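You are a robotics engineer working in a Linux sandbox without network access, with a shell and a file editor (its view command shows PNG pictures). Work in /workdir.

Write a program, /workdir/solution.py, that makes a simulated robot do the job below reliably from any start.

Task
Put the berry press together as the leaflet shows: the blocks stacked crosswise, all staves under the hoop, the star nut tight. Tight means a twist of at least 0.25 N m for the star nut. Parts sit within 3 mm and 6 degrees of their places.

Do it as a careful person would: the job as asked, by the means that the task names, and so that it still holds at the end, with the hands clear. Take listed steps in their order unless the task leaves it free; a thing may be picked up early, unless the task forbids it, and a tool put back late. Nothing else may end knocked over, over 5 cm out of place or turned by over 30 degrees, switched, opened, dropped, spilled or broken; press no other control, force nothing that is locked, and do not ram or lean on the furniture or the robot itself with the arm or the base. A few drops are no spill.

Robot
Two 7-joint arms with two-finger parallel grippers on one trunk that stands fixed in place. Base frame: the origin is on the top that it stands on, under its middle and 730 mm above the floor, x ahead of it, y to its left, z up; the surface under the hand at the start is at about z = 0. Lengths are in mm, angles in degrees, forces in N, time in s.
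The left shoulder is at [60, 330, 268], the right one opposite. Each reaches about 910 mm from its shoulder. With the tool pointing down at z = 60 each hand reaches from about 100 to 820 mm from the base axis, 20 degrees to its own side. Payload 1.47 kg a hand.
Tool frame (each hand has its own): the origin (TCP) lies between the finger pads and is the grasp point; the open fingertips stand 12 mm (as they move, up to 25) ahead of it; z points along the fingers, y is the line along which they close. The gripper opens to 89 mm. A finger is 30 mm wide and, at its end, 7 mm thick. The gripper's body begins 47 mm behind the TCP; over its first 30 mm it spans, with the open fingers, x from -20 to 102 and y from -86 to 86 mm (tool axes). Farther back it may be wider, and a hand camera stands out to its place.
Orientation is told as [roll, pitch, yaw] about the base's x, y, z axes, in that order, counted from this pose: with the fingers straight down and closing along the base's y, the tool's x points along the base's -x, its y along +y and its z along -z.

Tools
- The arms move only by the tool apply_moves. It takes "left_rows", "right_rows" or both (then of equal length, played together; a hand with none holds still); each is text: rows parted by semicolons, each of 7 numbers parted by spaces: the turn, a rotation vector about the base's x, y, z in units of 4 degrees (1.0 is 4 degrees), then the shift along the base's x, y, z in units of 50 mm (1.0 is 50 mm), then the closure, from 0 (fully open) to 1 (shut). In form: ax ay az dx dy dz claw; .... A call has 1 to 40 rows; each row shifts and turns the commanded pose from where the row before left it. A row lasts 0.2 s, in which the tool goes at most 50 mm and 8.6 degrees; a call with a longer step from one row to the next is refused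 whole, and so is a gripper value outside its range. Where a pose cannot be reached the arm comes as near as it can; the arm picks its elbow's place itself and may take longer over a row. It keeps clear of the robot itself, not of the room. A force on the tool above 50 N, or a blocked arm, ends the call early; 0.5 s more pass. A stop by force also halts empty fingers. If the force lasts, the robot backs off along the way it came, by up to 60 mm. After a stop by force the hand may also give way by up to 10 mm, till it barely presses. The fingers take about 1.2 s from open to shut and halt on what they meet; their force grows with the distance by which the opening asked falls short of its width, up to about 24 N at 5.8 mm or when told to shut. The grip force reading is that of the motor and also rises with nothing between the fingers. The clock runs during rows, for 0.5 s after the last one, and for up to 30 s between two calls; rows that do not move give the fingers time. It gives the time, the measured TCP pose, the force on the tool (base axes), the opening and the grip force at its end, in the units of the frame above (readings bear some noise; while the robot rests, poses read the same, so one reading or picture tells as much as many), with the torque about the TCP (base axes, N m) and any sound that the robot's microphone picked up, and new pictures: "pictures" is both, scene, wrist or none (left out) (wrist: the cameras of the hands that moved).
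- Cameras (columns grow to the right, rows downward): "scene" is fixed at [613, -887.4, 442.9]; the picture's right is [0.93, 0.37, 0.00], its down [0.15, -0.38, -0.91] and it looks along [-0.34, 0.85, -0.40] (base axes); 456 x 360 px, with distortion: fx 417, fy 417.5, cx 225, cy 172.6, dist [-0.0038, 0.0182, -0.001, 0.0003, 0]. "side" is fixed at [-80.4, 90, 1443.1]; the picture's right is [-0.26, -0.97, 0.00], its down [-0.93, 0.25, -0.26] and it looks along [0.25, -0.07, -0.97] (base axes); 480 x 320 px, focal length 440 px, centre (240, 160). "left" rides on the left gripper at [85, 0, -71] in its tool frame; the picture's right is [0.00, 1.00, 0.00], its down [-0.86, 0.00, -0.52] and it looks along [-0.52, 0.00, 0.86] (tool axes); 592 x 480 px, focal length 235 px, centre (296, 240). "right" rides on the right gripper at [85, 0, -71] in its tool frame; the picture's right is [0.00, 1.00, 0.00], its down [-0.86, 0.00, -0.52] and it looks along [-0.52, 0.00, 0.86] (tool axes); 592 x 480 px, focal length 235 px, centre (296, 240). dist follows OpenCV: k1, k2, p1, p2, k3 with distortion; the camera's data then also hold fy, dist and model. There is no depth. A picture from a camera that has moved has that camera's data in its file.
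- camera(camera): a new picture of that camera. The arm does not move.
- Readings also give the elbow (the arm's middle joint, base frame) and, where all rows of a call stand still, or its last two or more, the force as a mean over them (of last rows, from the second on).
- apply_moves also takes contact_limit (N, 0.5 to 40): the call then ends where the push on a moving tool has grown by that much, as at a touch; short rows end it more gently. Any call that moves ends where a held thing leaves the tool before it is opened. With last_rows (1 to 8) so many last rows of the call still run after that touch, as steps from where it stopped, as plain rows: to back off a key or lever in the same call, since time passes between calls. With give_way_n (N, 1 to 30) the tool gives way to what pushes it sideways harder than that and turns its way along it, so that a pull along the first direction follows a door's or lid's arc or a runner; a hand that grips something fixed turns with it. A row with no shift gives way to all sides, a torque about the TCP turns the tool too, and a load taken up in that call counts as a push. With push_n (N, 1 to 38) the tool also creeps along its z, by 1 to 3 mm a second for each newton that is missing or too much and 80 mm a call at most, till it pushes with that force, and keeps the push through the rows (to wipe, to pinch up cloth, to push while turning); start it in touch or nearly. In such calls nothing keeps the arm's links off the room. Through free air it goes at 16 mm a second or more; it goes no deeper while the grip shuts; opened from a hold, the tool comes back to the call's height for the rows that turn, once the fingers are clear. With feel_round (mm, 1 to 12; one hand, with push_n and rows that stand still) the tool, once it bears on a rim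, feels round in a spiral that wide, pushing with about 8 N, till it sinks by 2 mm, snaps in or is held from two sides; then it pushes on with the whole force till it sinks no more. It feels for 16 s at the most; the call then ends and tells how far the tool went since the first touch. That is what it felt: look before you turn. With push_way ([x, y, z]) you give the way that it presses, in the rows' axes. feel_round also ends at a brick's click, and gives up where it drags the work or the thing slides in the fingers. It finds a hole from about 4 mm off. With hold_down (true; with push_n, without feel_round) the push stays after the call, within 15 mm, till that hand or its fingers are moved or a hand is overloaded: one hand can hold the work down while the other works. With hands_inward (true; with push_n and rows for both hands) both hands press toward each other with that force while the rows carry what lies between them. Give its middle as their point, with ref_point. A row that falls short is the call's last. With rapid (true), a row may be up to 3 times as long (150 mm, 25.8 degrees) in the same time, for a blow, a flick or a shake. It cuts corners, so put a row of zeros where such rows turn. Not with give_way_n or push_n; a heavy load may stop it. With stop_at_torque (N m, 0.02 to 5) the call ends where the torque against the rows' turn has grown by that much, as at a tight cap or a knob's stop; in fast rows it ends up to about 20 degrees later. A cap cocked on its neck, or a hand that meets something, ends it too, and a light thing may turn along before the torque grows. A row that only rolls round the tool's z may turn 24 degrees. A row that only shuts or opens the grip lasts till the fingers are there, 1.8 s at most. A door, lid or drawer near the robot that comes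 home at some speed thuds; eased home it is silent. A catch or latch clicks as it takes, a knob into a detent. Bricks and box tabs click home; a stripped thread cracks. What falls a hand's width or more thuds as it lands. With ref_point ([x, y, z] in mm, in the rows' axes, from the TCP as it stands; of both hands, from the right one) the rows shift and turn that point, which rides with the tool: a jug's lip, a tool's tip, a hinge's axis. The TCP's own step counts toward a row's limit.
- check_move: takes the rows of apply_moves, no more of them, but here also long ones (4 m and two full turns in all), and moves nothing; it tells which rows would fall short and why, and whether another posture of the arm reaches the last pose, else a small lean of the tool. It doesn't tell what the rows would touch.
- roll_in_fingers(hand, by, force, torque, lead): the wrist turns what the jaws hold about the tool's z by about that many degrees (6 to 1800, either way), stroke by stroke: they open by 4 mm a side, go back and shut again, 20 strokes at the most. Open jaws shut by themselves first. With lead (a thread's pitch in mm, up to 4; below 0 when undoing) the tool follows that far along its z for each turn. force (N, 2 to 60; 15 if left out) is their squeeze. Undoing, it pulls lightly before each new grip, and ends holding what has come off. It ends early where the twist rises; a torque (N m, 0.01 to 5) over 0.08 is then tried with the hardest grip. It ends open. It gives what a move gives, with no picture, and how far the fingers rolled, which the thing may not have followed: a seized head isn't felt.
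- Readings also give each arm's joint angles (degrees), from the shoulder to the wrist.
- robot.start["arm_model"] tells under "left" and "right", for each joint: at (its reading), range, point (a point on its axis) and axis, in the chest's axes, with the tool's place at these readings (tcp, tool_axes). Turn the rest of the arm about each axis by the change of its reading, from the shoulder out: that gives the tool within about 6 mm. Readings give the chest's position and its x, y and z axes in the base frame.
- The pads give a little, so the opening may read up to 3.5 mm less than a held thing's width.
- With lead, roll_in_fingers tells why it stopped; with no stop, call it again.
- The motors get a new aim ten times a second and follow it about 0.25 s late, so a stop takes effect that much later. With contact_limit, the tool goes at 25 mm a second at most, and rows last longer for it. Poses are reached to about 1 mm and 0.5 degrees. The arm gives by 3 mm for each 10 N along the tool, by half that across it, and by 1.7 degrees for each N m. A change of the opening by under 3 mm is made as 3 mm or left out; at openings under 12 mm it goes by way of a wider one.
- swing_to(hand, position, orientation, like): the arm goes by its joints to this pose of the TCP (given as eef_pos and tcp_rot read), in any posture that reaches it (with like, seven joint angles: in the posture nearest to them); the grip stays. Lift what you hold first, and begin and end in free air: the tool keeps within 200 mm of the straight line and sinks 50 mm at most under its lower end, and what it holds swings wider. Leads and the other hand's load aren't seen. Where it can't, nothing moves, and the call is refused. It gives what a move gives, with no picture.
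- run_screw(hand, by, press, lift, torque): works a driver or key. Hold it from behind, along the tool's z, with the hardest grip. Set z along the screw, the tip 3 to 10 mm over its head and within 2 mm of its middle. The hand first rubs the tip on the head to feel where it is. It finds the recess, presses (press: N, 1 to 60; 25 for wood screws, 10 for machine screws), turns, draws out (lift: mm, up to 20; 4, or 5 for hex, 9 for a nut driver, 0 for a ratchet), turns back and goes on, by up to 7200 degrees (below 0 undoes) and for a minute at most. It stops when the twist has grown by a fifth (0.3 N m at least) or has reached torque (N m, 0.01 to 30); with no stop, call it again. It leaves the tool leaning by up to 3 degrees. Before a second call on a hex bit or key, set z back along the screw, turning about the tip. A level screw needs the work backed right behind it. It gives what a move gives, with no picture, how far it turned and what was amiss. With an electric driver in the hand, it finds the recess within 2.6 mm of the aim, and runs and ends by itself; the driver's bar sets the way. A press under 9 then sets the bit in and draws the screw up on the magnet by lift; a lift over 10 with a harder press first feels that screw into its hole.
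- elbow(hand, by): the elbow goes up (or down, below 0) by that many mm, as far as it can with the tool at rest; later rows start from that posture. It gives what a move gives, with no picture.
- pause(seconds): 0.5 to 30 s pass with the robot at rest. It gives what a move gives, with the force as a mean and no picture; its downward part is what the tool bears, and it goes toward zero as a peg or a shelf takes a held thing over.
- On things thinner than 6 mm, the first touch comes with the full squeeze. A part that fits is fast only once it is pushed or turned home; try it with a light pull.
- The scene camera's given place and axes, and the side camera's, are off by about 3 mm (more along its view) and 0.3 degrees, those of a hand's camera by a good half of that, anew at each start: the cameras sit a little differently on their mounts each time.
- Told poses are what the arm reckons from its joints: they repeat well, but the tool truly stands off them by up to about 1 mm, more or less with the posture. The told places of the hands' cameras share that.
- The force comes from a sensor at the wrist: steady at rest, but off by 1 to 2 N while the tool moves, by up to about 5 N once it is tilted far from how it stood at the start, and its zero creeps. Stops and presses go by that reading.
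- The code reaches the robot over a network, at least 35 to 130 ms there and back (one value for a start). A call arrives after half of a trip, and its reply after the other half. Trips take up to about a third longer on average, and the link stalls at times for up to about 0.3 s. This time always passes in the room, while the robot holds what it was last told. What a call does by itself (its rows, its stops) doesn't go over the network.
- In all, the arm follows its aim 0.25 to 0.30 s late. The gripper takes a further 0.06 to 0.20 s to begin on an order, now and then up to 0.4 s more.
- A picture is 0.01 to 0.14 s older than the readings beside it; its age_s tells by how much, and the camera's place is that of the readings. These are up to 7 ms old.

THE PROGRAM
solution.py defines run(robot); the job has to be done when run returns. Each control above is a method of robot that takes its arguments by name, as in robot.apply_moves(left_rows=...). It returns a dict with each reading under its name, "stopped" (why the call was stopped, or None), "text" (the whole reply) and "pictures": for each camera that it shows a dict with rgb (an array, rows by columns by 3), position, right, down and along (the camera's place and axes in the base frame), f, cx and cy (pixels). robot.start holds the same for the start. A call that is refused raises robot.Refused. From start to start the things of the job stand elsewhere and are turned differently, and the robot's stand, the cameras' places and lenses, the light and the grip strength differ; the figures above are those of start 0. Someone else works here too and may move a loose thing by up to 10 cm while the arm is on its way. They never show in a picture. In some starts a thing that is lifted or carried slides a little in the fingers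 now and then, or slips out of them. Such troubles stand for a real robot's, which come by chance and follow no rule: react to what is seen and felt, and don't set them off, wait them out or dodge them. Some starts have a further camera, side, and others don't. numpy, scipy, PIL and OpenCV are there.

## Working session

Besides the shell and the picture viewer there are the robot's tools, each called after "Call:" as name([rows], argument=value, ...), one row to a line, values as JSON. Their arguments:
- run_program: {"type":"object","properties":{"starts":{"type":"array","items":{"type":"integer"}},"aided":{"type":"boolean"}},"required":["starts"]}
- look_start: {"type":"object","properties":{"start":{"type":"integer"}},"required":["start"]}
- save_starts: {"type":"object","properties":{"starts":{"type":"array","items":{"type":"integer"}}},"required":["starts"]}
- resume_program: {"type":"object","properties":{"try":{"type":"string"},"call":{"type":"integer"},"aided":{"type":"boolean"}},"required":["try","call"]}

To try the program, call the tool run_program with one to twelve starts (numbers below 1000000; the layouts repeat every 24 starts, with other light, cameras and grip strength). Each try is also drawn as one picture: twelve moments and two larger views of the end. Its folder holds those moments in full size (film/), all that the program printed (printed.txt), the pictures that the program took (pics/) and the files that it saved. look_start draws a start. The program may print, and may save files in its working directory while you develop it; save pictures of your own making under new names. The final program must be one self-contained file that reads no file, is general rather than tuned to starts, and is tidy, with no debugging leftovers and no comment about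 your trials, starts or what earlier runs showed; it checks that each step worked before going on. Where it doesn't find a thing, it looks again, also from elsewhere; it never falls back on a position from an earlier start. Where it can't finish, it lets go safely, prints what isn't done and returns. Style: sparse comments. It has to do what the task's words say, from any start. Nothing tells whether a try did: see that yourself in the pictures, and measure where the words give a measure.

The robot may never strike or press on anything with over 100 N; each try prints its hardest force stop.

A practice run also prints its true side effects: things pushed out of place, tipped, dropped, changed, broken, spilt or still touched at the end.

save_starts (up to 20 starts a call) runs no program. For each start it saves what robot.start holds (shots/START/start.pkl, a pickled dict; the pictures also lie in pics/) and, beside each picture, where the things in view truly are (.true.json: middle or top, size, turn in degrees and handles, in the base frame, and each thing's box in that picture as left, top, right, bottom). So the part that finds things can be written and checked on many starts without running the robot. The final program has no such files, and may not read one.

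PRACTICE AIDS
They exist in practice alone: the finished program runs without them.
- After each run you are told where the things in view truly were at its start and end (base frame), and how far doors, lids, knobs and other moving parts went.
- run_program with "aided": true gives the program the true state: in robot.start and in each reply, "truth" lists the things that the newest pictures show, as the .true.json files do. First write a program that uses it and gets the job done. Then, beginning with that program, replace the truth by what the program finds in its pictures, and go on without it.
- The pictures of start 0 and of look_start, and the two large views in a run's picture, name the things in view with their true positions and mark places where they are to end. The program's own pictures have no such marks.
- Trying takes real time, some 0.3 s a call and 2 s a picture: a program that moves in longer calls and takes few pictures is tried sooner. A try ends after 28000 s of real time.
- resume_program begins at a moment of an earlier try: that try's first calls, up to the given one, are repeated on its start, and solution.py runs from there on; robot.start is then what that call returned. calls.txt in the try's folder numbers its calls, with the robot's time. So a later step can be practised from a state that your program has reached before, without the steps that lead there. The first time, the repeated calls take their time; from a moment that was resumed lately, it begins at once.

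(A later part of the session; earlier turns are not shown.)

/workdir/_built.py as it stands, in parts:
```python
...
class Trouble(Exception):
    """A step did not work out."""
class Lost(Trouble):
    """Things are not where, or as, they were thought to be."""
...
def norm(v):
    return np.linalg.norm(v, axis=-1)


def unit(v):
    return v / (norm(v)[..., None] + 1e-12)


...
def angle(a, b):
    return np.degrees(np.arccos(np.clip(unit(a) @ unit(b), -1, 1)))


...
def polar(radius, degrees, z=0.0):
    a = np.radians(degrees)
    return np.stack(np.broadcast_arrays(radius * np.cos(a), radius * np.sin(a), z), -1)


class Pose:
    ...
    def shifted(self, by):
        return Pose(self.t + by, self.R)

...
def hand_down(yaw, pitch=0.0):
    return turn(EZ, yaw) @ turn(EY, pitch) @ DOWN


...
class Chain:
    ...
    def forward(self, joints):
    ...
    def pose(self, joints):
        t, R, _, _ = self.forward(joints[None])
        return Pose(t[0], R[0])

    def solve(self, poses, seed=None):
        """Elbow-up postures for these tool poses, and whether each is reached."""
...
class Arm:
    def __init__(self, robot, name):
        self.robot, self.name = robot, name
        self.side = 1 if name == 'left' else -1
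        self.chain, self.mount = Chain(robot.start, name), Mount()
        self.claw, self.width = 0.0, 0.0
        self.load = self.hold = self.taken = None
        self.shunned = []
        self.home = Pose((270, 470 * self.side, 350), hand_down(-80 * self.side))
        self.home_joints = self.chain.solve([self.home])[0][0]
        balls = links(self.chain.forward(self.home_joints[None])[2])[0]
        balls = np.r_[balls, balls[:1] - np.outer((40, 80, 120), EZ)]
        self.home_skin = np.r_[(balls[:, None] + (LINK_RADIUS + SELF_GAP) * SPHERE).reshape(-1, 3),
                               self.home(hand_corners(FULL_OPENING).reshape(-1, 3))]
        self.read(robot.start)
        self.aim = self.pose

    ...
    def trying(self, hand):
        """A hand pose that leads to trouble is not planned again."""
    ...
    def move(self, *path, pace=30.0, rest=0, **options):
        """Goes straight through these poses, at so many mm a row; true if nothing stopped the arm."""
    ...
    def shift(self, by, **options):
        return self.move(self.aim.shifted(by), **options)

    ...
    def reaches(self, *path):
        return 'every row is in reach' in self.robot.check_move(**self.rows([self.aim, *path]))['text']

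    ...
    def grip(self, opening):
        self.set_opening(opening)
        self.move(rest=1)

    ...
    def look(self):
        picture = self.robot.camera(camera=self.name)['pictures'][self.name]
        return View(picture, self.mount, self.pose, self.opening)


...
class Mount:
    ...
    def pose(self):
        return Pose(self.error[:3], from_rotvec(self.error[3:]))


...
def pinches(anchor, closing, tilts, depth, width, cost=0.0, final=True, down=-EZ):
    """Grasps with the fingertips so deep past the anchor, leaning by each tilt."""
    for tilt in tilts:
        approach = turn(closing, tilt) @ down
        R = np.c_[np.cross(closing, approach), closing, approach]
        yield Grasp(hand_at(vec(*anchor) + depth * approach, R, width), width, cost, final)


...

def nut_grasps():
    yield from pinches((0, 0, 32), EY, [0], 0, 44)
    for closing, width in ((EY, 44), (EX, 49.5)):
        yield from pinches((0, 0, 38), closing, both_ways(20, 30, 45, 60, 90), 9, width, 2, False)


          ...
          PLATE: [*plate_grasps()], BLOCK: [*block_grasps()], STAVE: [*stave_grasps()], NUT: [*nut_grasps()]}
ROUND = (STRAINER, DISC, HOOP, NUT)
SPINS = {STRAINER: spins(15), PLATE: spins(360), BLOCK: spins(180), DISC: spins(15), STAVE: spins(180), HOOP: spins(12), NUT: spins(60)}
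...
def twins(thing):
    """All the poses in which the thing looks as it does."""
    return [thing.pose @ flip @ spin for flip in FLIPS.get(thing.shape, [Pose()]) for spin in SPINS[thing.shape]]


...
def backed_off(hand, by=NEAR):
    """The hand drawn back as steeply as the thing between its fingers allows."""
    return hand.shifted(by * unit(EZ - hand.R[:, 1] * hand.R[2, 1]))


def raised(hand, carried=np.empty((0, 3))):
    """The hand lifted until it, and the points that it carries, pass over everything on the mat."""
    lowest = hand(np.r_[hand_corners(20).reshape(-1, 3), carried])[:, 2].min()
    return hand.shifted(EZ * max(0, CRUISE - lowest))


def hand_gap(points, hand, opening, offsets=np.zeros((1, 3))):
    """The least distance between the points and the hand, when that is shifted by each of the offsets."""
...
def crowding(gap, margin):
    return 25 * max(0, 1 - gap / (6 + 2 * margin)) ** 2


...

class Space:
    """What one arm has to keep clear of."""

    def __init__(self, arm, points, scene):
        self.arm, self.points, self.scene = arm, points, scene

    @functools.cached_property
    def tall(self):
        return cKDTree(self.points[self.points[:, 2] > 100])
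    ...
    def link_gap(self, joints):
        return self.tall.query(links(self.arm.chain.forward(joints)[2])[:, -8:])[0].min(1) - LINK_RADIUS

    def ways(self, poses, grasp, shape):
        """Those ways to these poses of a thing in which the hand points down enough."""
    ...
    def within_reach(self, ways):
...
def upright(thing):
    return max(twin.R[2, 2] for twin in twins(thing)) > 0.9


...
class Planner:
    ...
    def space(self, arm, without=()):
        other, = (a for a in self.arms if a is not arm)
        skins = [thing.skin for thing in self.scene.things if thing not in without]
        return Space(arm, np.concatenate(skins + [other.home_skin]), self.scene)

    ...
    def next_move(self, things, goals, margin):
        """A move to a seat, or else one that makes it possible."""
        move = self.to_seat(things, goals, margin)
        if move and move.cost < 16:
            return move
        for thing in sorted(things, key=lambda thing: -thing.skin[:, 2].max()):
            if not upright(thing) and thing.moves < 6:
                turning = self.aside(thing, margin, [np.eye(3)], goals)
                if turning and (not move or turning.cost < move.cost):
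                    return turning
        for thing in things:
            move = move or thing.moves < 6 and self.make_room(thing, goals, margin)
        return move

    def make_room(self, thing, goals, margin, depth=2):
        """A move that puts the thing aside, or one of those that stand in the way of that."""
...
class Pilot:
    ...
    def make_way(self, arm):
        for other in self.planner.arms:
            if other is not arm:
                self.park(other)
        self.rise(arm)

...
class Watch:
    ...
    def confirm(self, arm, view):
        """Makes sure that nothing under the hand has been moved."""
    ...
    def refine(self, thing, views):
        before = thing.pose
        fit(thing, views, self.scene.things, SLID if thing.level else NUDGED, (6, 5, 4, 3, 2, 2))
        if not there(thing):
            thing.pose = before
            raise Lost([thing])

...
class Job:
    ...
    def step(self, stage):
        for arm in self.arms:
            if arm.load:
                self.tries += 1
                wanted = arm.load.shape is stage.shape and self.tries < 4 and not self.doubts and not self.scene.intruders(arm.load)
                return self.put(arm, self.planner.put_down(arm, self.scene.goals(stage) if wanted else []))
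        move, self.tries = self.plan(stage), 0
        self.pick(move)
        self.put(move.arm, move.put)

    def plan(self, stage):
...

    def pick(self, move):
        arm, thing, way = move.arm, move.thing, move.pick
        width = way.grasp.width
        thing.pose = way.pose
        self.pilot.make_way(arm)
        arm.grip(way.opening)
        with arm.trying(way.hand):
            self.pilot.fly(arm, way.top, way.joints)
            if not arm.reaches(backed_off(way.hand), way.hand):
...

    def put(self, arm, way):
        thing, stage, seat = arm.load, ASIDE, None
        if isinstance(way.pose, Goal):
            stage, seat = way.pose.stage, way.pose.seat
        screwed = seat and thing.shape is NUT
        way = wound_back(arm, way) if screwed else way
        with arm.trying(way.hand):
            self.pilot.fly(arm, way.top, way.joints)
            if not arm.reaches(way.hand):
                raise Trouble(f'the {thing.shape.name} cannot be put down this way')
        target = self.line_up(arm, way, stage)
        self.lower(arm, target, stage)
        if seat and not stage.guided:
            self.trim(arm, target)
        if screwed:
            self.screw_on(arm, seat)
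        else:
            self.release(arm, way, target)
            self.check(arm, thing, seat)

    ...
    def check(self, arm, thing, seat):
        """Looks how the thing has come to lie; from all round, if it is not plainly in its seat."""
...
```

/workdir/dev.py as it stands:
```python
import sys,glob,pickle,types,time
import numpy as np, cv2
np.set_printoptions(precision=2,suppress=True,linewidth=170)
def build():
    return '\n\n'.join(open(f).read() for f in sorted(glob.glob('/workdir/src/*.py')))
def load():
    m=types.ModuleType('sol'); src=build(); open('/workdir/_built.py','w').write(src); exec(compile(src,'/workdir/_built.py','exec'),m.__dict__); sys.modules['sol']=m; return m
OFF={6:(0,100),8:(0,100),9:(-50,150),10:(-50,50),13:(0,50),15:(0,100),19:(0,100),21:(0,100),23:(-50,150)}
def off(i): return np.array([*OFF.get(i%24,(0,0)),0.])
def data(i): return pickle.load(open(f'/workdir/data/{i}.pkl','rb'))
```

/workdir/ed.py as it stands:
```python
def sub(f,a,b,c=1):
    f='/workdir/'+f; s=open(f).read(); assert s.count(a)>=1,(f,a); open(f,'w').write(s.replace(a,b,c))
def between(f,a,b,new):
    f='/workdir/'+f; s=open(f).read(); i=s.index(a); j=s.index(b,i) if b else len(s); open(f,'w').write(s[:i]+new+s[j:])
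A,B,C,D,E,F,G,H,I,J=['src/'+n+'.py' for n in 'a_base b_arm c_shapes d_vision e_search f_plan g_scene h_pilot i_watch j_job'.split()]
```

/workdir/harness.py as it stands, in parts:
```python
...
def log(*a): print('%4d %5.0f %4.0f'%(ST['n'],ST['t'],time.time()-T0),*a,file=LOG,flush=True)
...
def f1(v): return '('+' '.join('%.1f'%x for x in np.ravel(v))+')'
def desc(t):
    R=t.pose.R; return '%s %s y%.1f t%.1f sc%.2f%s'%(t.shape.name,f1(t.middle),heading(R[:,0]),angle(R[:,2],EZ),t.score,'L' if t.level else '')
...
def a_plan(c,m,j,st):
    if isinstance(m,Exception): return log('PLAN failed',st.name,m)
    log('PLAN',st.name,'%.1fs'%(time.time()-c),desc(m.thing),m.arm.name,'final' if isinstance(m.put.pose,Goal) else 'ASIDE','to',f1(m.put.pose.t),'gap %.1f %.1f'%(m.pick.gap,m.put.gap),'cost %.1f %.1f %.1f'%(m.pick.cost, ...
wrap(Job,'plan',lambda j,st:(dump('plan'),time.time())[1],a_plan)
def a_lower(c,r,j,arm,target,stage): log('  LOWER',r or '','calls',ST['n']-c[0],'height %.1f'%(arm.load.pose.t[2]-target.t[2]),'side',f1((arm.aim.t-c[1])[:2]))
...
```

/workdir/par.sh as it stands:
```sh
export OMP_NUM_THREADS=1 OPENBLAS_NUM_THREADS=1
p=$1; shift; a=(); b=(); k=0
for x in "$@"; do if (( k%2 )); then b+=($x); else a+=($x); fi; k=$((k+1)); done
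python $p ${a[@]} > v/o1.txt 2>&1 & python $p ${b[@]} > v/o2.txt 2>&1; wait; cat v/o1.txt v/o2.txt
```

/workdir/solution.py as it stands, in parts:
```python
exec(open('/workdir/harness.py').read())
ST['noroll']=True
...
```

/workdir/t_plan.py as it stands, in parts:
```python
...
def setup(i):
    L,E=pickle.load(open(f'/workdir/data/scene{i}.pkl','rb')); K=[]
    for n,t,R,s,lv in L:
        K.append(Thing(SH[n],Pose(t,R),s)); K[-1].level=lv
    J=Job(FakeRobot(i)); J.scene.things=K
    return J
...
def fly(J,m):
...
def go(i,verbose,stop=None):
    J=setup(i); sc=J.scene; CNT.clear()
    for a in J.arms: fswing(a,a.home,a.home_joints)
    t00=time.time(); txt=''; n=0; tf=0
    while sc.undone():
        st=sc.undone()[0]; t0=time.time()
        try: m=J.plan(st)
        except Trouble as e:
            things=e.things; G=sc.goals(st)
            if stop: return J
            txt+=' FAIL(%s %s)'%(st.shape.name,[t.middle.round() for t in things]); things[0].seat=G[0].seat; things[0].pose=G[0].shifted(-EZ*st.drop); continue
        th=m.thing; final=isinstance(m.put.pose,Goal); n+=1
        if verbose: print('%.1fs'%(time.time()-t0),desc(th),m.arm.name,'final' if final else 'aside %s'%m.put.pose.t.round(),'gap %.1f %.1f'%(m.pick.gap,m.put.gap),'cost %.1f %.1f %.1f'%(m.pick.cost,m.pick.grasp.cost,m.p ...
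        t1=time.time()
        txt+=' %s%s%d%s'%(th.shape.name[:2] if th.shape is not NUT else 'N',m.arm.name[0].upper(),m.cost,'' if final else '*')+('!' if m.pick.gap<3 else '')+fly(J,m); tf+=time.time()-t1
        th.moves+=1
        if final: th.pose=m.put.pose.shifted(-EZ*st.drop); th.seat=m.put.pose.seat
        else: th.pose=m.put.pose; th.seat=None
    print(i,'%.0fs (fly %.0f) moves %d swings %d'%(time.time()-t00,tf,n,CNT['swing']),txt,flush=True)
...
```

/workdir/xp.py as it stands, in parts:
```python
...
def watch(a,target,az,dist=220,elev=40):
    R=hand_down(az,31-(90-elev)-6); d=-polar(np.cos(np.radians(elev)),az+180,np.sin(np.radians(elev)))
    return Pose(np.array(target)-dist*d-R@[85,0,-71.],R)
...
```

View /workdir/v/top.png

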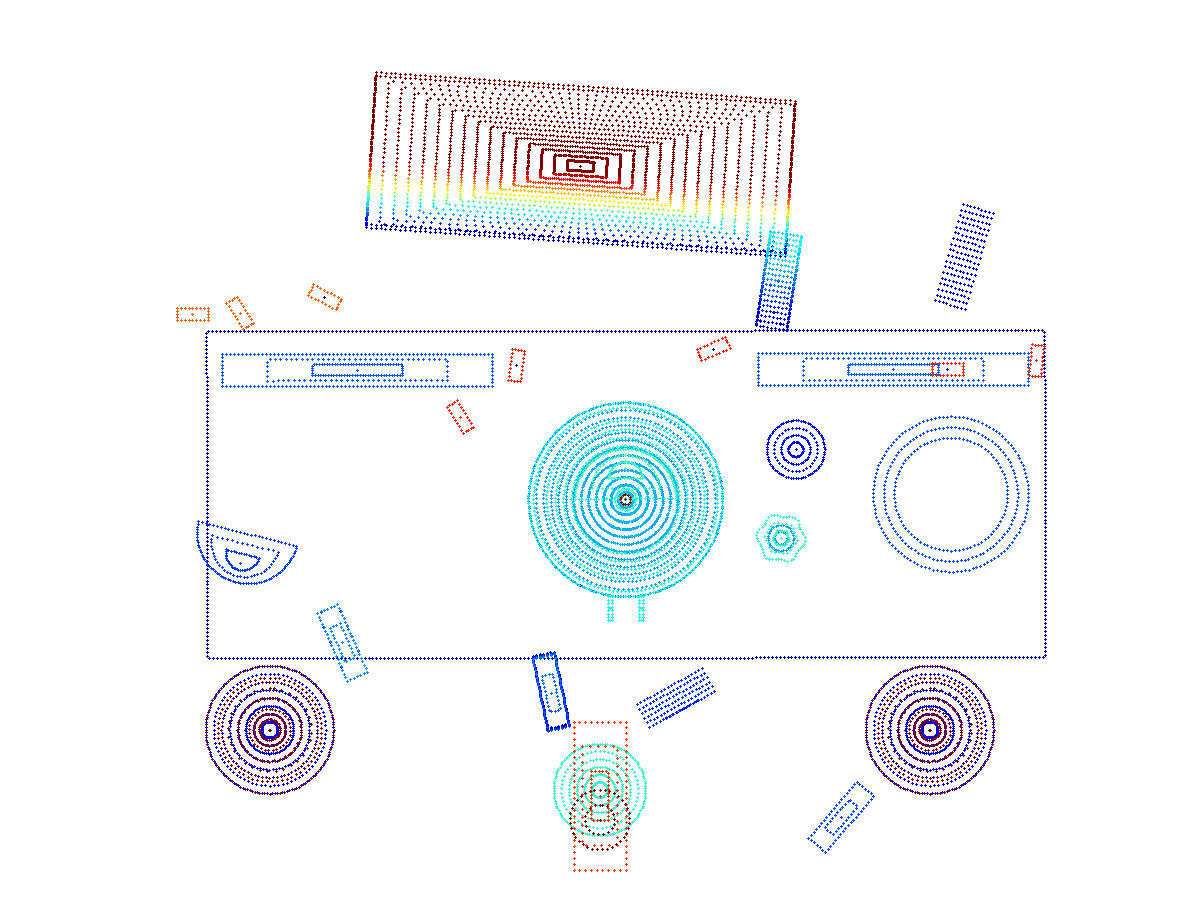

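```bash
cd /workdir && cat > /tmp/t1.py <<'EOF'
import sys; sys.path.insert(0,'/workdir')
from t_plan import *
J=setup(10); sc=J.scene
th=near=min(sc.all(PLATE),key=lambda t:norm(t.middle-(232,358,16)))
for arm in J.arms:
    sp=J.planner.space(arm,[th]); print(arm.name,arm.chain.limits.tolist())
    for g in GRASPS[PLATE]:
        W=sp.ways(twins(th),g,PLATE)
        if not W: continue
        hi,hok=arm.chain.solve([w.top for w in W]); lo,lok=arm.chain.solve([w.hand for w in W],hi)
        for w,a,b,c,d,lg in zip(W,hi,hok,lo,lok,sp.link_gap(lo)):
            print(g.final,'tilt %d'%angle(w.hand.R[:,2],-EZ),w.hand.R[:,2].round(2),b,d,c.round(),'dq %.0f'%np.abs(a-c).max(),'lg %.0f'%lg,'gap %.1f'%sp.gap(w.hand,g.width,g.width+15))
EOF
python /tmp/t1.py
```

```text
left [[-175.0, 175.0], [-116.0, 118.0], [-175.0, 175.0], [-3.0, 181.0], [-175.0, 175.0], [-95.0, 178.0], [-175.0, 175.0]]
True tilt 0 [-0. -0. -1.] True False [ -17.  -43.   -0.  177.   -0.   38. -121.] dq 40 lg -8 gap 10.4
True tilt 12 [-0.05 -0.2  -0.98] True False [ -24.  -28.   -2.  177.   13.   39. -141.] dq 41 lg -14 gap 8.3
False tilt 20 [-0.08 -0.33 -0.94] True True [ -24.  -25.   -3.  176.   20.   44. -147.] dq 41 lg -11 gap 13.1
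True tilt 0 [-0. -0. -1.] True False [-17. -43.   0. 177.   0.  38.  59.] dq 40 lg -8 gap 10.4
True tilt 12 [-0.05 -0.2  -0.98] True False [-24. -28.  -2. 177.  13.  39.  39.] dq 41 lg -14 gap 8.3
False tilt 19 [ 0.08  0.33 -0.94] True False [ 25. -77. -34. 177. -57.  73. 116.] dq 40 lg -8 gap 20.3
True tilt 0 [-0. -0. -1.] True False [  -0.  -71.   -0.  177.   -0.   58. -104.] dq 25 lg 10 gap 27.8
True tilt 11 [ 0.05  0.2  -0.98] True False [ 20. -81. -19. 177. -33.  70. -75.] dq 23 lg 1 gap 24.5
False tilt 19 [ 0.08  0.33 -0.94] True False [ 25. -78. -34. 177. -57.  74. -64.] dq 40 lg -8 gap 20.3
True tilt 0 [-0. -0. -1.] True False [ -0. -71.   0. 177.   0.  58.  76.] dq 25 lg 10 gap 27.8
True tilt 11 [ 0.05  0.2  -0.98] True False [ 20. -81. -19. 177. -33.  70. 105.] dq 23 lg 1 gap 24.5
False tilt 20 [-0.08 -0.33 -0.94] True True [-24. -25.  -3. 176.  20.  44.  33.] dq 41 lg -11 gap 13.1
right [[-175.0, 175.0], [-116.0, 118.0], [-175.0, 175.0], [-3.0, 181.0], [-175.0, 175.0], [-95.0, 178.0], [-175.0, 175.0]]
True tilt 0 [-0. -0. -1.] False False [ 85.  83. -38.  18.  38.  84. 171.] dq 28 lg -40 gap 10.2
True tilt 12 [-0.05 -0.2  -0.98] False False [ 87.  69.  -9.  41.   7.  82. 171.] dq 12 lg -51 gap -16.9
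False tilt 20 [-0.08 -0.33 -0.94] False False [ 86.  69.  -8.  40.   5.  91. 171.] dq 12 lg -49 gap -9.5
True tilt 0 [-0. -0. -1.] False False [76. 81. -0. 18.  0. 81. -0.] dq 26 lg -1 gap 10.4
True tilt 12 [-0.05 -0.2  -0.98] False False [76. 69. -0. 39.  0. 83. -0.] dq 12 lg -3 gap -16.9
False tilt 19 [ 0.08  0.33 -0.94] True True [76. 46.  0. 89.  0. 25. -0.] dq 19 lg -1 gap -4.0
True tilt 0 [-0. -0. -1.] True True [ 88.  57. -20.  65.  19.  61. 171.] dq 22 lg -10 gap -1.9
True tilt 11 [ 0.05  0.2  -0.98] True True [ 86.  46. -13.  87.  15.  37. 171.] dq 20 lg -6 gap -12.4
False tilt 19 [ 0.08  0.33 -0.94] True True [ 84.  47. -10.  88.  14.  26. 171.] dq 19 lg -4 gap -4.0
True tilt 0 [-0. -0. -1.] True True [76. 55.  0. 65. -0. 60. -0.] dq 22 lg -2 gap -1.9
True tilt 11 [ 0.05  0.2  -0.98] True True [76. 45.  0. 87.  0. 36. -0.] dq 20 lg -1 gap -12.4
False tilt 20 [-0.08 -0.33 -0.94] False False [76. 69. -0. 38.  0. 92. -0.] dq 12 lg -4 gap -9.5
```

```bash
cd /workdir && python - <<'EOF'
import cv2,glob,numpy as np
ims=[]
for i in (0,3,8,10,13,17,21,22,30,33,36,39):
    f=glob.glob(f'shots/{i}/pics/*scene.png')
    ims.append(cv2.resize(cv2.imread(f[0]),(400,316)))
cv2.imwrite('v/m.png',np.vstack([np.hstack(ims[k:k+4]) for k in (0,4,8)]))
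EOF
```

```text
(no output)
```

View /workdir/v/m.png

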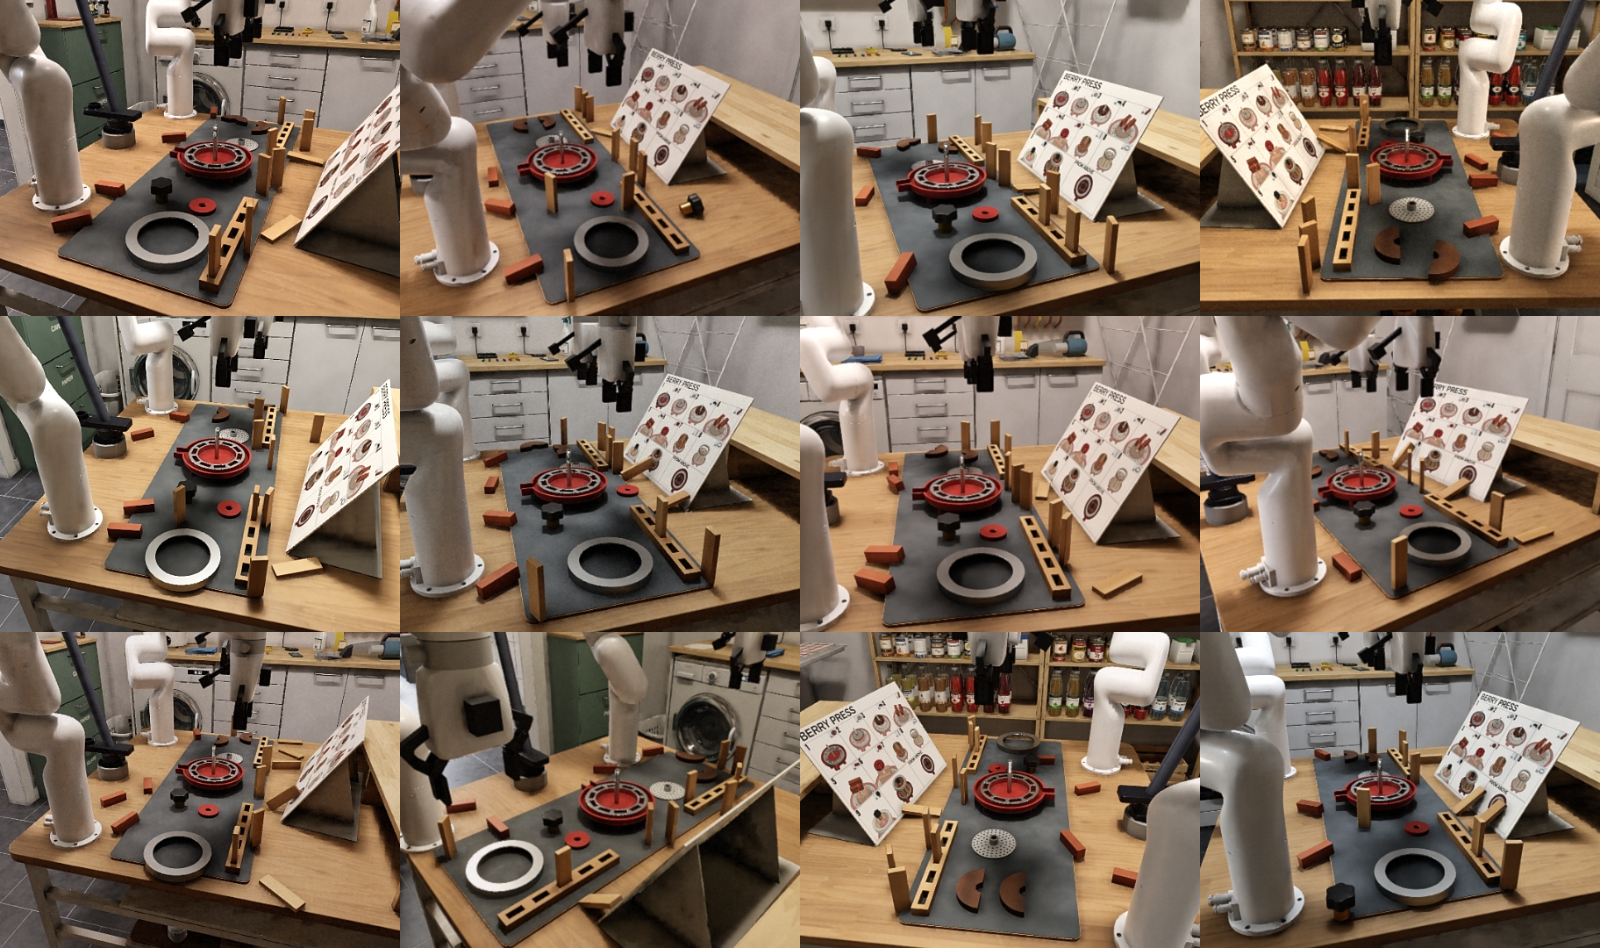

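```bash
cd /workdir && python - <<'EOF'
from ed import *
sub(B,"self.home = Pose((270, 470 * self.side, 350), hand_down(-80 * self.side))","self.home = Pose((160, 560 * self.side, 350), hand_down(-50 * self.side))")
EOF
python /tmp/t1.py | tail -13; python - <<'EOF'
from t_plan import *
J=setup(10)
for a in J.arms: print(a.home_joints.round(), a.chain.forward(a.home_joints[None])[2][0].round())
EOF
time timeout 500 bash par.sh t_plan.py 10 9 16 15 21 22 23 19
```

```text
right [[-175.0, 175.0], [-116.0, 118.0], [-175.0, 175.0], [-3.0, 181.0], [-175.0, 175.0], [-95.0, 178.0], [-175.0, 175.0]]
True tilt 0 [-0. -0. -1.] False False [ 85.  83. -38.  18.  38.  84. 171.] dq 28 lg -40 gap 10.4
True tilt 12 [-0.05 -0.2  -0.98] False False [ 87.  69.  -9.  41.   7.  82. 171.] dq 12 lg -51 gap 8.3
False tilt 20 [-0.08 -0.33 -0.94] False False [ 86.  69.  -8.  40.   5.  91. 171.] dq 12 lg -49 gap 5.1
True tilt 0 [-0. -0. -1.] False False [76. 81. -0. 18.  0. 81. -0.] dq 26 lg -1 gap 10.4
True tilt 12 [-0.05 -0.2  -0.98] False False [76. 69. -0. 39.  0. 83. -0.] dq 12 lg -3 gap 8.3
False tilt 19 [ 0.08  0.33 -0.94] True True [76. 46.  0. 89.  0. 25. -0.] dq 19 lg -1 gap -4.0
True tilt 0 [-0. -0. -1.] True True [ 88.  57. -20.  65.  19.  61. 171.] dq 22 lg -10 gap -1.9
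True tilt 11 [ 0.05  0.2  -0.98] True True [ 86.  46. -13.  87.  15.  37. 171.] dq 20 lg -6 gap -12.4
False tilt 19 [ 0.08  0.33 -0.94] True True [ 84.  47. -10.  88.  14.  26. 171.] dq 19 lg -4 gap -4.0
True tilt 0 [-0. -0. -1.] True True [76. 55.  0. 65. -0. 60. -0.] dq 22 lg -2 gap -1.9
True tilt 11 [ 0.05  0.2  -0.98] True True [76. 45.  0. 87.  0. 36. -0.] dq 20 lg -1 gap -12.4
False tilt 20 [-0.08 -0.33 -0.94] False False [76. 69. -0. 38.  0. 92. -0.] dq 12 lg -4 gap 5.1
[-66. -44.   0. 133.   0.  91.  64.] [[ 60. 330. 268.]
 [ 60. 330. 268.]
 [-22. 143. 478.]
 [ -7. 177. 515.]
 [130. 490. 597.]
 [130. 490. 597.]
 [160. 560. 500.]]
[-66. -44.  -0. 133.   0.  91.  64.] [[  60. -330.  268.]
 [  60. -330.  268.]
 [ -22. -143.  478.]
 [  -7. -177.  515.]
 [ 130. -490.  597.]
 [ 130. -490.  597.]
 [ 160. -560.  500.]]
10 41s (fly 3) moves 26 swings 80  stR7 haL11 FAIL(half plate [array([232., 358.,  16.])]) blR13* blL16* blR6 blR14* blR6 blR5* blR2 blL20* blR6 thL1 stR1 stL1 stL1 stR1 stL1 stL1 stL1 stR0 stR17* stL1 stR17* stL21 hoL11 NL1
16 19s (fly 2) moves 27 swings 80  stL7 haR12 haL38 blL8 blR15 blL11* blL19* blR1 blL14* blL13 thR1 stL1 stR1 stR1 stL1 stL1 stR1 stL22* stL1 stR14* stL1 stL18* stL1 stR26* stL1 hoR11 NL1
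21 55s (fly 1) moves 26 swings 72  stL7 haR8 haL17 blR13 blR12* blL4 blR24* blR1 blL49*! blL15* blR5 thR1 stL1 stR1 stL1 stL1 stR0 stR1 stL0 stL1 stR14* stL1 stL25* stL1 hoR11 NL1
23 15s (fly 3) moves 25 swings 68  stR7 haL10 haL14* haR11 blR13 blL15 blL33* blL9 blR42* blR5 thR1 stL0 stL1 stL1 stL2 stR1 stR1 stL1 stL1 stR17* stR2 stR14* stR1 hoL11 NL1
9 16s (fly 2) moves 25 swings 62  stR7 haL11 haL35 blR13 blR24* blR7 blL26* blL14 blL24* blL11 thR1 stR1 stL1 stL0 stL1 stL1 stL1 stL1 stL1 stL15* stR1 stR15* stL24 hoL11 NL1
15 13s (fly 1) moves 25 swings 63  stL7 haR8 haR33 blR7 blL9 blR23 blR13* blR3 thR1 stL1 stL1 stR1 stL0 stL1 stR0 stR1 stR15* stR1 stR16* stR1 stL16* stL1 hoR11 NR13* NL2
22 43s (fly 2) moves 28 swings 80  stL7 haR9 haL9 blL6 blR15 blL20* blR3 stR9* blR41*! blL16* blL1 thR1 stL0 stR0 stR0 stL1 stR1 stL1 stL12* stL1 stL21* stR1 stR18* stR1 stL17* stL1 hoR11 NL1
19 12s (fly 1) moves 24 swings 63  stL7 haR8 haL22 blL6 blL9 blL26 blL22* blL12 thR1 stL1 stL0 stR1 stR1 stR1 stL1 stL1 stL17* stL1 stR15* stL1 stL15* stL1 hoR11 NL1
real	2m9.642s
user	3m26.492s
sys	0m6.473s
```

```bash
cd /workdir && cat > /tmp/e2.py <<'EOF'
import sys; sys.path.insert(0,'/workdir')
from ed import *
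sub(B,"self.home = Pose((160, 560 * self.side, 350), hand_down(-50 * self.side))","self.home = Pose((270, 470 * self.side, 350), hand_down(-80 * self.side))")
sub(F,"def nut_grasps():",'''def plate_shoves():
    """A finger's corner set into the notch, or shut fingers set by the rim, each with the way that it pushes."""
    for closing, anchor in itertools.product((EY, -EY), ((0, 33.5, 29.6), (0, 37, 31.6))):
        for grasp in pinches(anchor, closing, (45, -45), 15, 54, anchor[1] / 2):
            yield grasp, 35 * EY
    for a, side, (tilt, radius) in itertools.product((25, 90, 155), (1, -1), ((0, 71), (30, 77), (45, 85))):
        for grasp in pinches(polar(radius, a, 10), polar(side, a - 90), [side * tilt], 0, 0):
            yield grasp, polar(-45, a)


def nut_grasps():''')
sub(F,"ROUND = (STRAINER","SHOVES = {PLATE: [*plate_shoves()]}\nROUND = (STRAINER")
sub(F,"class Space:",'''class Shove:
    def __init__(self, arm, thing, pick, by):
        self.arm, self.thing, self.pick, self.by = arm, thing, pick, by


class Space:''')
sub(F,'''            move = move or thing.moves < 6 and self.make_room(thing, goals, margin)
        return move
''','''            move = move or thing.moves < 6 and (self.make_room(thing, goals, margin) or self.shove(thing, margin))
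        return move

    def shove(self, thing, margin):
        """A push along the ground that frees a thing which cannot be taken where it lies."""
        shoves = []
        for arm, (grasp, by) in itertools.product(self.arms, SHOVES.get(thing.shape, ()) if upright(thing) else ()):
            space = self.space(arm, [thing])
            for way in space.within_reach(space.ways(twins(thing), grasp, thing.shape)):
                step = way.pose.R @ by * (1, 1, 0)
                way.opening, way.gap = grasp.width, space.gap(way.hand, grasp.width, grasp.width)
                free = cKDTree(space.points[space.points[:, 2] > MAT + 1]).query(thing.skin + step)[0].min()
                if min(way.gap, free - 3, space.gap(way.hand.shifted(step), grasp.width, grasp.width)) >= margin:
                    way.cost += grasp.cost + crowding(way.gap, margin)
                    shoves.append(Shove(arm, thing, way, step))
        return min(shoves, key=lambda shove: shove.pick.cost, default=None)
''')
sub(J,'''        self.pick(move)
        self.put(move.arm, move.put)
''','''        self.approach(move)
        if isinstance(move, Shove):
            return self.shove(move)
        self.pick(move)
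        self.put(move.arm, move.put)
''')
between(J,"    def pick(self","    def put(self",'''    def approach(self, move):
        """Brings the fingers down by the thing, after a close look at it."""
        arm, thing, way = move.arm, move.thing, move.pick
        thing.pose = way.pose
        self.pilot.make_way(arm)
        arm.grip(way.opening)
        with arm.trying(way.hand):
            self.pilot.fly(arm, way.top, way.joints)
            if not arm.reaches(backed_off(way.hand), way.hand):
                raise Trouble(f'the {thing.shape.name} is out of reach this way')
        views = [arm.look()]
        self.watch.confirm(arm, views[0])
        with arm.trying(way.hand):
            arm.go(backed_off(way.hand), contact_limit=8)
            views.append(arm.look())
            self.watch.refine(thing, views)
            hand = thing.pose @ way.grasp.pose
            if self.planner.space(arm, [thing]).gap(hand, way.grasp.width, way.opening) < min(0, way.gap - 1):
                raise Trouble(f'no room for the fingers at the {thing.shape.name}')
            arm.move(backed_off(hand, 35), backed_off(hand, 10), hand, pace=(5, 5, 2.5), contact_limit=4)
            if arm.pose.gap(hand)[0] > 3:
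                raise Lost([thing])

    def shove(self, move):
        arm, thing = move.arm, move.thing
        thing.pose, thing.moves = thing.pose.shifted(move.by - 4 * unit(move.by)), thing.moves + 1
        arm.shift(move.by, pace=4, contact_limit=6)
        back = arm.aim.shifted(-3 * unit(move.by))
        arm.go(back, backed_off(back), pace=(3, 10))
        self.check(arm, thing, None)

    @staticmethod
    def pick(move):
        arm, thing, way = move.arm, move.thing, move.pick
        with arm.trying(way.hand):
            arm.grip(0)
            if not -5 < arm.opening - way.grasp.width < 3:
                arm.grip(way.opening)
                raise Lost([thing])
        arm.load, arm.hold, arm.width, arm.taken = thing, arm.pose.inv() @ thing.pose, arm.opening, way
        arm.hold.t[1] = way.grasp.pose.inv().t[1]
        thing.seat, thing.moves = None, thing.moves + 1
        near = backed_off(arm.aim)
        arm.go(backed_off(arm.aim, 24), near, raised(near, arm.carried), pace=(6, 15, 25))

''')
sub('t_plan.py',"        th=m.thing; final=","""        if isinstance(m,Shove):
            txt+=' SHOVE(%s %s gap %.1f cost %.0f tilt %d)'%(m.arm.name,m.by.round(),m.pick.gap,m.pick.cost,angle(m.pick.hand.R[:,2],-EZ)); m.thing.pose=m.thing.pose.shifted(m.by-4*unit(m.by)); m.thing.moves+=1; continue
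        th=m.thing; final=""")
sub('harness.py',"    if isinstance(m,Exception): return log('PLAN failed',st.name,m)\n","    if isinstance(m,Exception): return log('PLAN failed',st.name,m)\n    if isinstance(m,Shove): return log('PLAN shove ASIDE %.1fs'%(time.time()-c),desc(m.thing),m.arm.name,f1(m.by),'gap %.1f'%m.pick.gap)\n")
EOF
python /tmp/e2.py; bash par.sh t_plan.py 8 10 1 5 | cut -c1-200
python - <<'EOF'
from vt import *
for g,by in SHOVES[PLATE]: print(g.pose.t.round(),g.pose.R[:,2].round(2),by.round(),'%.1f'%hand_gap(PLATE.skin,g.pose,g.width))
EOF
```

```text
8 24s (fly 1) moves 25 swings 67  stL7 SHOVE(left [-35.   0.  -0.] gap 5.0 cost 33 tilt 45) haR7 haL22* haL10 blL13 blL15 blR4* blL18* blR1 blR30* blR2 thR1 stL0 stR1 stR1 stL0 stL1 stL0 stR1 stR1 stL
1 9s (fly 1) moves 23 swings 64  stR6 haL9 haR10 blL6 blR9 blL11 blL12 thR1 stR0 stL0 stL0 stR1 stR1 stR1 stR1 stR14* stL1 stL16* stL1 stR20* stL8 hoR11 NL4
10 36s (fly 3) moves 27 swings 82  stR7 haL11 SHOVE(right [  9. -44.   0.] gap 18.8 cost 6 tilt 29) haR20 blL9* blR18* blR6 blR14* blR6 blR5* blR2 blL20* blR6 thL1 stR1 stL1 stL1 stR1 stL1 stL1 stL1 s
5 9s (fly 1) moves 23 swings 63  stL7 haL9 haL13 blR6 blR9 blL15 blL12* blR2 thR1 stL1 stR0 stR0 stR1 stR1 stR1 stL1 stR1 stR14* stL1 stR35* stL1 hoR11 NL2
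[ 5. 34. 35.] [-0.71  0.   -0.71] [ 0. 35.  0.] -1.4
[-5. 34. 35.] [ 0.71  0.   -0.71] [ 0. 35.  0.] -1.4
[ 5. 37. 37.] [-0.71  0.   -0.71] [ 0. 35.  0.] 1.1
[-5. 37. 37.] [ 0.71  0.   -0.71] [ 0. 35.  0.] 1.1
[-5. 34. 35.] [ 0.71  0.   -0.71] [ 0. 35.  0.] -1.4
[ 5. 34. 35.] [-0.71  0.   -0.71] [ 0. 35.  0.] -1.4
[-5. 37. 37.] [ 0.71  0.   -0.71] [ 0. 35.  0.] 1.1
[ 5. 37. 37.] [-0.71  0.   -0.71] [ 0. 35.  0.] 1.1
[64. 30. 34.] [ 0.  0. -1.] [-41. -19.   0.] 5.3
[59. 27. 31.] [ 0.45  0.21 -0.87] [-41. -19.   0.] 4.8
[61. 29. 27.] [ 0.64  0.3  -0.71] [-41. -19.   0.] 5.0
[64. 30. 34.] [ 0.  0. -1.] [-41. -19.   0.] 5.3
[59. 27. 31.] [ 0.45  0.21 -0.87] [-41. -19.   0.] 4.8
[61. 29. 27.] [ 0.64  0.3  -0.71] [-41. -19.   0.] 0.2
[ 0. 71. 34.] [ 0.  0. -1.] [ -0. -45.   0.] 5.3
[ 0. 65. 31.] [ 0.    0.5  -0.87] [ -0. -45.   0.] 4.8
[ 0. 68. 27.] [ 0.    0.71 -0.71] [ -0. -45.   0.] 5.0
[ 0. 71. 34.] [ 0.  0. -1.] [ -0. -45.   0.] 5.3
[ 0. 65. 31.] [ 0.    0.5  -0.87] [ -0. -45.   0.] 4.8
[ 0. 68. 27.] [ 0.    0.71 -0.71] [ -0. -45.   0.] 5.0
[-64.  30.  34.] [ 0.  0. -1.] [ 41. -19.   0.] 5.3
[-59.  27.  31.] [-0.45  0.21 -0.87] [ 41. -19.   0.] 4.8
[-61.  29.  27.] [-0.64  0.3  -0.71] [ 41. -19.   0.] 5.0
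[-64.  30.  34.] [ 0.  0. -1.] [ 41. -19.   0.] 5.3
[-59.  27.  31.] [-0.45  0.21 -0.87] [ 41. -19.   0.] 4.8
[-61.  29.  27.] [-0.64  0.3  -0.71] [ 41. -19.   0.] 0.2
```

Call:
run_program(starts=[8,9,10,3], aided=true)

```text
start 8: the program ran to its end; ended at 1232 s after 690 calls; force stops 0; side effects: press nut is still touched; picture: runs/032_start8/film.png
truly, at the start (base frame, mm): round strainer middle [337.0, 209.0, 18.0], turned -76.0 degrees; half pressing plate middle [421.0, 338.0, 16.0], turned 89.0 degrees; half pressing plate middle [309.0, 428.0, 16.0], turned 45.0 degrees; press block middle [186.0, 368.0, 21.0], turned 139.0 degrees; press block middle [54.0, 124.0, 13.0], turned -14.0 degrees; press block middle [145.0, 63.0, 11.0], turned -111.0 degrees; press block middle [172.0, -299.0, 19.0], turned 56.0 degrees; red thrust disc middle [381.0, -138.0, 13.0], turned 49.0 degrees; basket stave middle [470.0, 62.0, 58.0], turned 121.0 degrees; basket stave middle [484.0, 2.0, 58.0], turned -36.0 degrees; basket stave middle [545.0, 385.0, 50.0], turned 44.0 degrees; basket stave middle [399.0, 430.0, 58.0], turned 10.0 degrees; basket stave middle [543.0, 294.0, 50.0], turned 165.0 degrees; basket stave middle [543.0, -39.0, 11.0], turned -90.0 degrees; basket stave middle [532.0, -161.0, 50.0], turned -59.0 degrees; basket stave middle [470.0, -243.0, 58.0], turned -90.0 degrees
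truly, at the end (base frame, mm): round strainer middle [340.0, 25.0, 46.0], turned -82.0 degrees; half pressing plate middle [314.0, 25.0, 48.0], turned 90.0 degrees; half pressing plate middle [365.0, 24.0, 48.0], turned -91.0 degrees; press block middle [340.0, 4.0, 69.0], turned 1.0 degrees; press block middle [340.0, 47.0, 69.0], turned 180.0 degrees; press block middle [361.0, 25.0, 95.0], turned 90.0 degrees; press block middle [319.0, 25.0, 95.0], turned -90.0 degrees; red thrust disc middle [339.0, 26.0, 113.0], turned 50.0 degrees; basket stave middle [320.0, -36.0, 86.0], turned 162.0 degrees; basket stave middle [276.0, 25.0, 86.0], turned -90.0 degrees; basket stave middle [392.0, 62.0, 86.0], turned -54.0 degrees; basket stave middle [360.0, 86.0, 86.0], turned -18.0 degrees; basket stave middle [288.0, -13.0, 86.0], turned 126.0 degrees; basket stave middle [320.0, 86.0, 86.0], turned 18.0 degrees; basket stave middle [404.0, 25.0, 86.0], turned 90.0 degrees; basket stave middle [288.0, 62.0, 86.0], turned -126.0 degrees
ABORT nut engaged

start 9: the program ran to its end; ended at 1151 s after 701 calls; force stops 0; side effects: press nut is still touched; picture: runs/032_start9/film.png
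truly, at the start (base frame, mm): round strainer middle [310.0, 260.0, 18.0], turned -90.0 degrees; half pressing plate middle [341.0, 410.0, 16.0], turned -90.0 degrees; half pressing plate middle [226.0, 481.0, 16.0], turned -153.0 degrees; press block middle [109.0, 431.0, 18.0], turned -122.0 degrees; press block middle [99.0, 213.0, 17.0], turned 38.0 degrees; press block middle [163.0, -196.0, 21.0], turned -1.0 degrees; press block middle [1.0, -216.0, 13.0], turned -116.0 degrees; red thrust disc middle [320.0, -80.0, 13.0], turned 160.0 degrees; basket stave middle [480.0, 287.0, 50.0], turned -106.0 degrees; basket stave middle [393.0, 244.0, 58.0], turned -95.0 degrees; basket stave middle [452.0, 373.0, 58.0], turned 120.0 degrees; basket stave middle [328.0, 513.0, 50.0], turned 80.0 degrees; basket stave middle [382.0, 512.0, 50.0], turned 10.0 degrees; basket stave middle [457.0, 85.0, 58.0], turned -22.0 degrees; basket stave middle [428.0, 41.0, 58.0], turned 135.0 degrees; basket stave middle [420.0, -193.0, 58.0], turned -90.0 degrees
truly, at the end (base frame, mm): round strainer middle [290.0, 75.0, 46.0], turned -104.0 degrees; half pressing plate middle [316.0, 75.0, 48.0], turned -89.0 degrees; half pressing plate middle [265.0, 74.0, 48.0], turned 92.0 degrees; press block middle [290.0, 55.0, 69.0], turned -180.0 degrees; press block middle [269.0, 76.0, 95.0], turned 90.0 degrees; press block middle [290.0, 96.0, 69.0], turned 0.0 degrees; press block middle [311.0, 74.0, 95.0], turned 90.0 degrees; red thrust disc middle [291.0, 76.0, 113.0], turned 161.0 degrees; basket stave middle [342.0, 113.0, 86.0], turned 126.0 degrees; basket stave middle [310.0, 136.0, 86.0], turned -18.0 degrees; basket stave middle [238.0, 37.0, 86.0], turned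 126.0 degrees; basket stave middle [270.0, 14.0, 86.0], turned -18.0 degrees; basket stave middle [309.0, 14.0, 86.0], turned 18.0 degrees; basket stave middle [226.0, 75.0, 86.0], turned -91.0 degrees; basket stave middle [354.0, 75.0, 86.0], turned 90.0 degrees; basket stave middle [342.0, 38.0, 86.0], turned -125.0 degrees
ABORT nut engaged

start 10: the program ran to its end; ended at 1476 s after 891 calls; force stops 0; side effects: press nut is still touched; picture: runs/032_start10/film.png
truly, at the start (base frame, mm): round strainer middle [286.0, 174.0, 18.0], turned 6.0 degrees; half pressing plate middle [341.0, 310.0, 16.0], turned -90.0 degrees; half pressing plate middle [232.0, 359.0, 16.0], turned 76.0 degrees; press block middle [147.0, 258.0, 21.0], turned 24.0 degrees; press block middle [98.0, 50.0, 17.0], turned 12.0 degrees; press block middle [92.0, -75.0, 11.0], turned 119.0 degrees; press block middle [-28.0, -240.0, 13.0], turned 139.0 degrees; red thrust disc middle [340.0, -195.0, 13.0], turned -90.0 degrees; basket stave middle [424.0, 84.0, 58.0], turned 173.0 degrees; basket stave middle [373.0, 140.0, 58.0], turned 31.0 degrees; basket stave middle [476.0, 408.0, 50.0], turned -91.0 degrees; basket stave middle [493.0, 275.0, 50.0], turned -118.0 degrees; basket stave middle [477.0, 360.0, 50.0], turned 35.0 degrees; basket stave middle [508.0, -178.0, 27.0], turned -99.0 degrees; basket stave middle [441.0, -113.0, 58.0], turned 112.0 degrees; basket stave middle [532.0, -364.0, 6.0], turned 74.0 degrees
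truly, at the end (base frame, mm): round strainer middle [290.0, -26.0, 46.0], turned 126.0 degrees; half pressing plate middle [316.0, -25.0, 48.0], turned -90.0 degrees; half pressing plate middle [265.0, -26.0, 48.0], turned 90.0 degrees; press block middle [310.0, -25.0, 95.0], turned 90.0 degrees; press block middle [290.0, -46.0, 69.0], turned 0.0 degrees; press block middle [291.0, -4.0, 69.0], turned 0.0 degrees; press block middle [268.0, -25.0, 95.0], turned 90.0 degrees; red thrust disc middle [290.0, -26.0, 113.0], turned -90.0 degrees; basket stave middle [310.0, 35.0, 86.0], turned 162.0 degrees; basket stave middle [342.0, 12.0, 86.0], turned -54.0 degrees; basket stave middle [238.0, -63.0, 86.0], turned 127.0 degrees; basket stave middle [354.0, -26.0, 86.0], turned 90.0 degrees; basket stave middle [226.0, -25.0, 86.0], turned -90.0 degrees; basket stave middle [270.0, -86.0, 86.0], turned -18.0 degrees; basket stave middle [341.0, -63.0, 86.0], turned 54.0 degrees; basket stave middle [270.0, 36.0, 86.0], turned -162.0 degrees
ABORT nut engaged

start 3: the program ran to its end; ended at 3292 s after 2785 calls; force stops 0; side effects: none; picture: runs/032_start3/film.png
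truly, at the start (base frame, mm): round strainer middle [360.0, 110.0, 18.0], turned -90.0 degrees; half pressing plate middle [391.0, 260.0, 16.0], turned -90.0 degrees; half pressing plate middle [291.0, 264.0, 16.0], turned 80.0 degrees; press block middle [48.0, 242.0, 13.0], turned -34.0 degrees; press block middle [154.0, -33.0, 11.0], turned 84.0 degrees; press block middle [150.0, -187.0, 17.0], turned 136.0 degrees; press block middle [159.0, -406.0, 18.0], turned -175.0 degrees; red thrust disc middle [390.0, -245.0, 13.0], turned -90.0 degrees; basket stave middle [506.0, -66.0, 58.0], turned 36.0 degrees; basket stave middle [552.0, 118.0, 6.0], turned -142.0 degrees; basket stave middle [541.0, 239.0, 50.0], turned 11.0 degrees; basket stave middle [538.0, 353.0, 50.0], turned 125.0 degrees; basket stave middle [542.0, 289.0, 50.0], turned 45.0 degrees; basket stave middle [532.0, -130.0, 50.0], turned -88.0 degrees; basket stave middle [519.0, -206.0, 50.0], turned 88.0 degrees; basket stave middle [433.0, -296.0, 58.0], turned -174.0 degrees
truly, at the end (base frame, mm): round strainer middle [340.0, -74.0, 46.0], turned 135.0 degrees; half pressing plate middle [366.0, -75.0, 48.0], turned -89.0 degrees; half pressing plate middle [315.0, -75.0, 48.0], turned 90.0 degrees; press block middle [340.0, -95.0, 69.0], turned 0.0 degrees; press block middle [154.0, -33.0, 11.0], turned 84.0 degrees; press block middle [339.0, -53.0, 69.0], turned -180.0 degrees; press block middle [361.0, -76.0, 95.0], turned -90.0 degrees; red thrust disc middle [390.0, -245.0, 13.0], turned -90.0 degrees; basket stave middle [506.0, -66.0, 58.0], turned 36.0 degrees; basket stave middle [552.0, 118.0, 6.0], turned -142.0 degrees; basket stave middle [541.0, 239.0, 50.0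], turned 11.0 degrees; basket stave middle [538.0, 353.0, 50.0], turned 125.0 degrees; basket stave middle [542.0, 289.0, 50.0], turned 45.0 degrees; basket stave middle [532.0, -130.0, 50.0], turned -88.0 degrees; basket stave middle [519.0, -206.0, 50.0], turned 88.0 degrees; basket stave middle [433.0, -296.0, 58.0], turned -174.0 degrees
ABORT 6 seated, best 6
```

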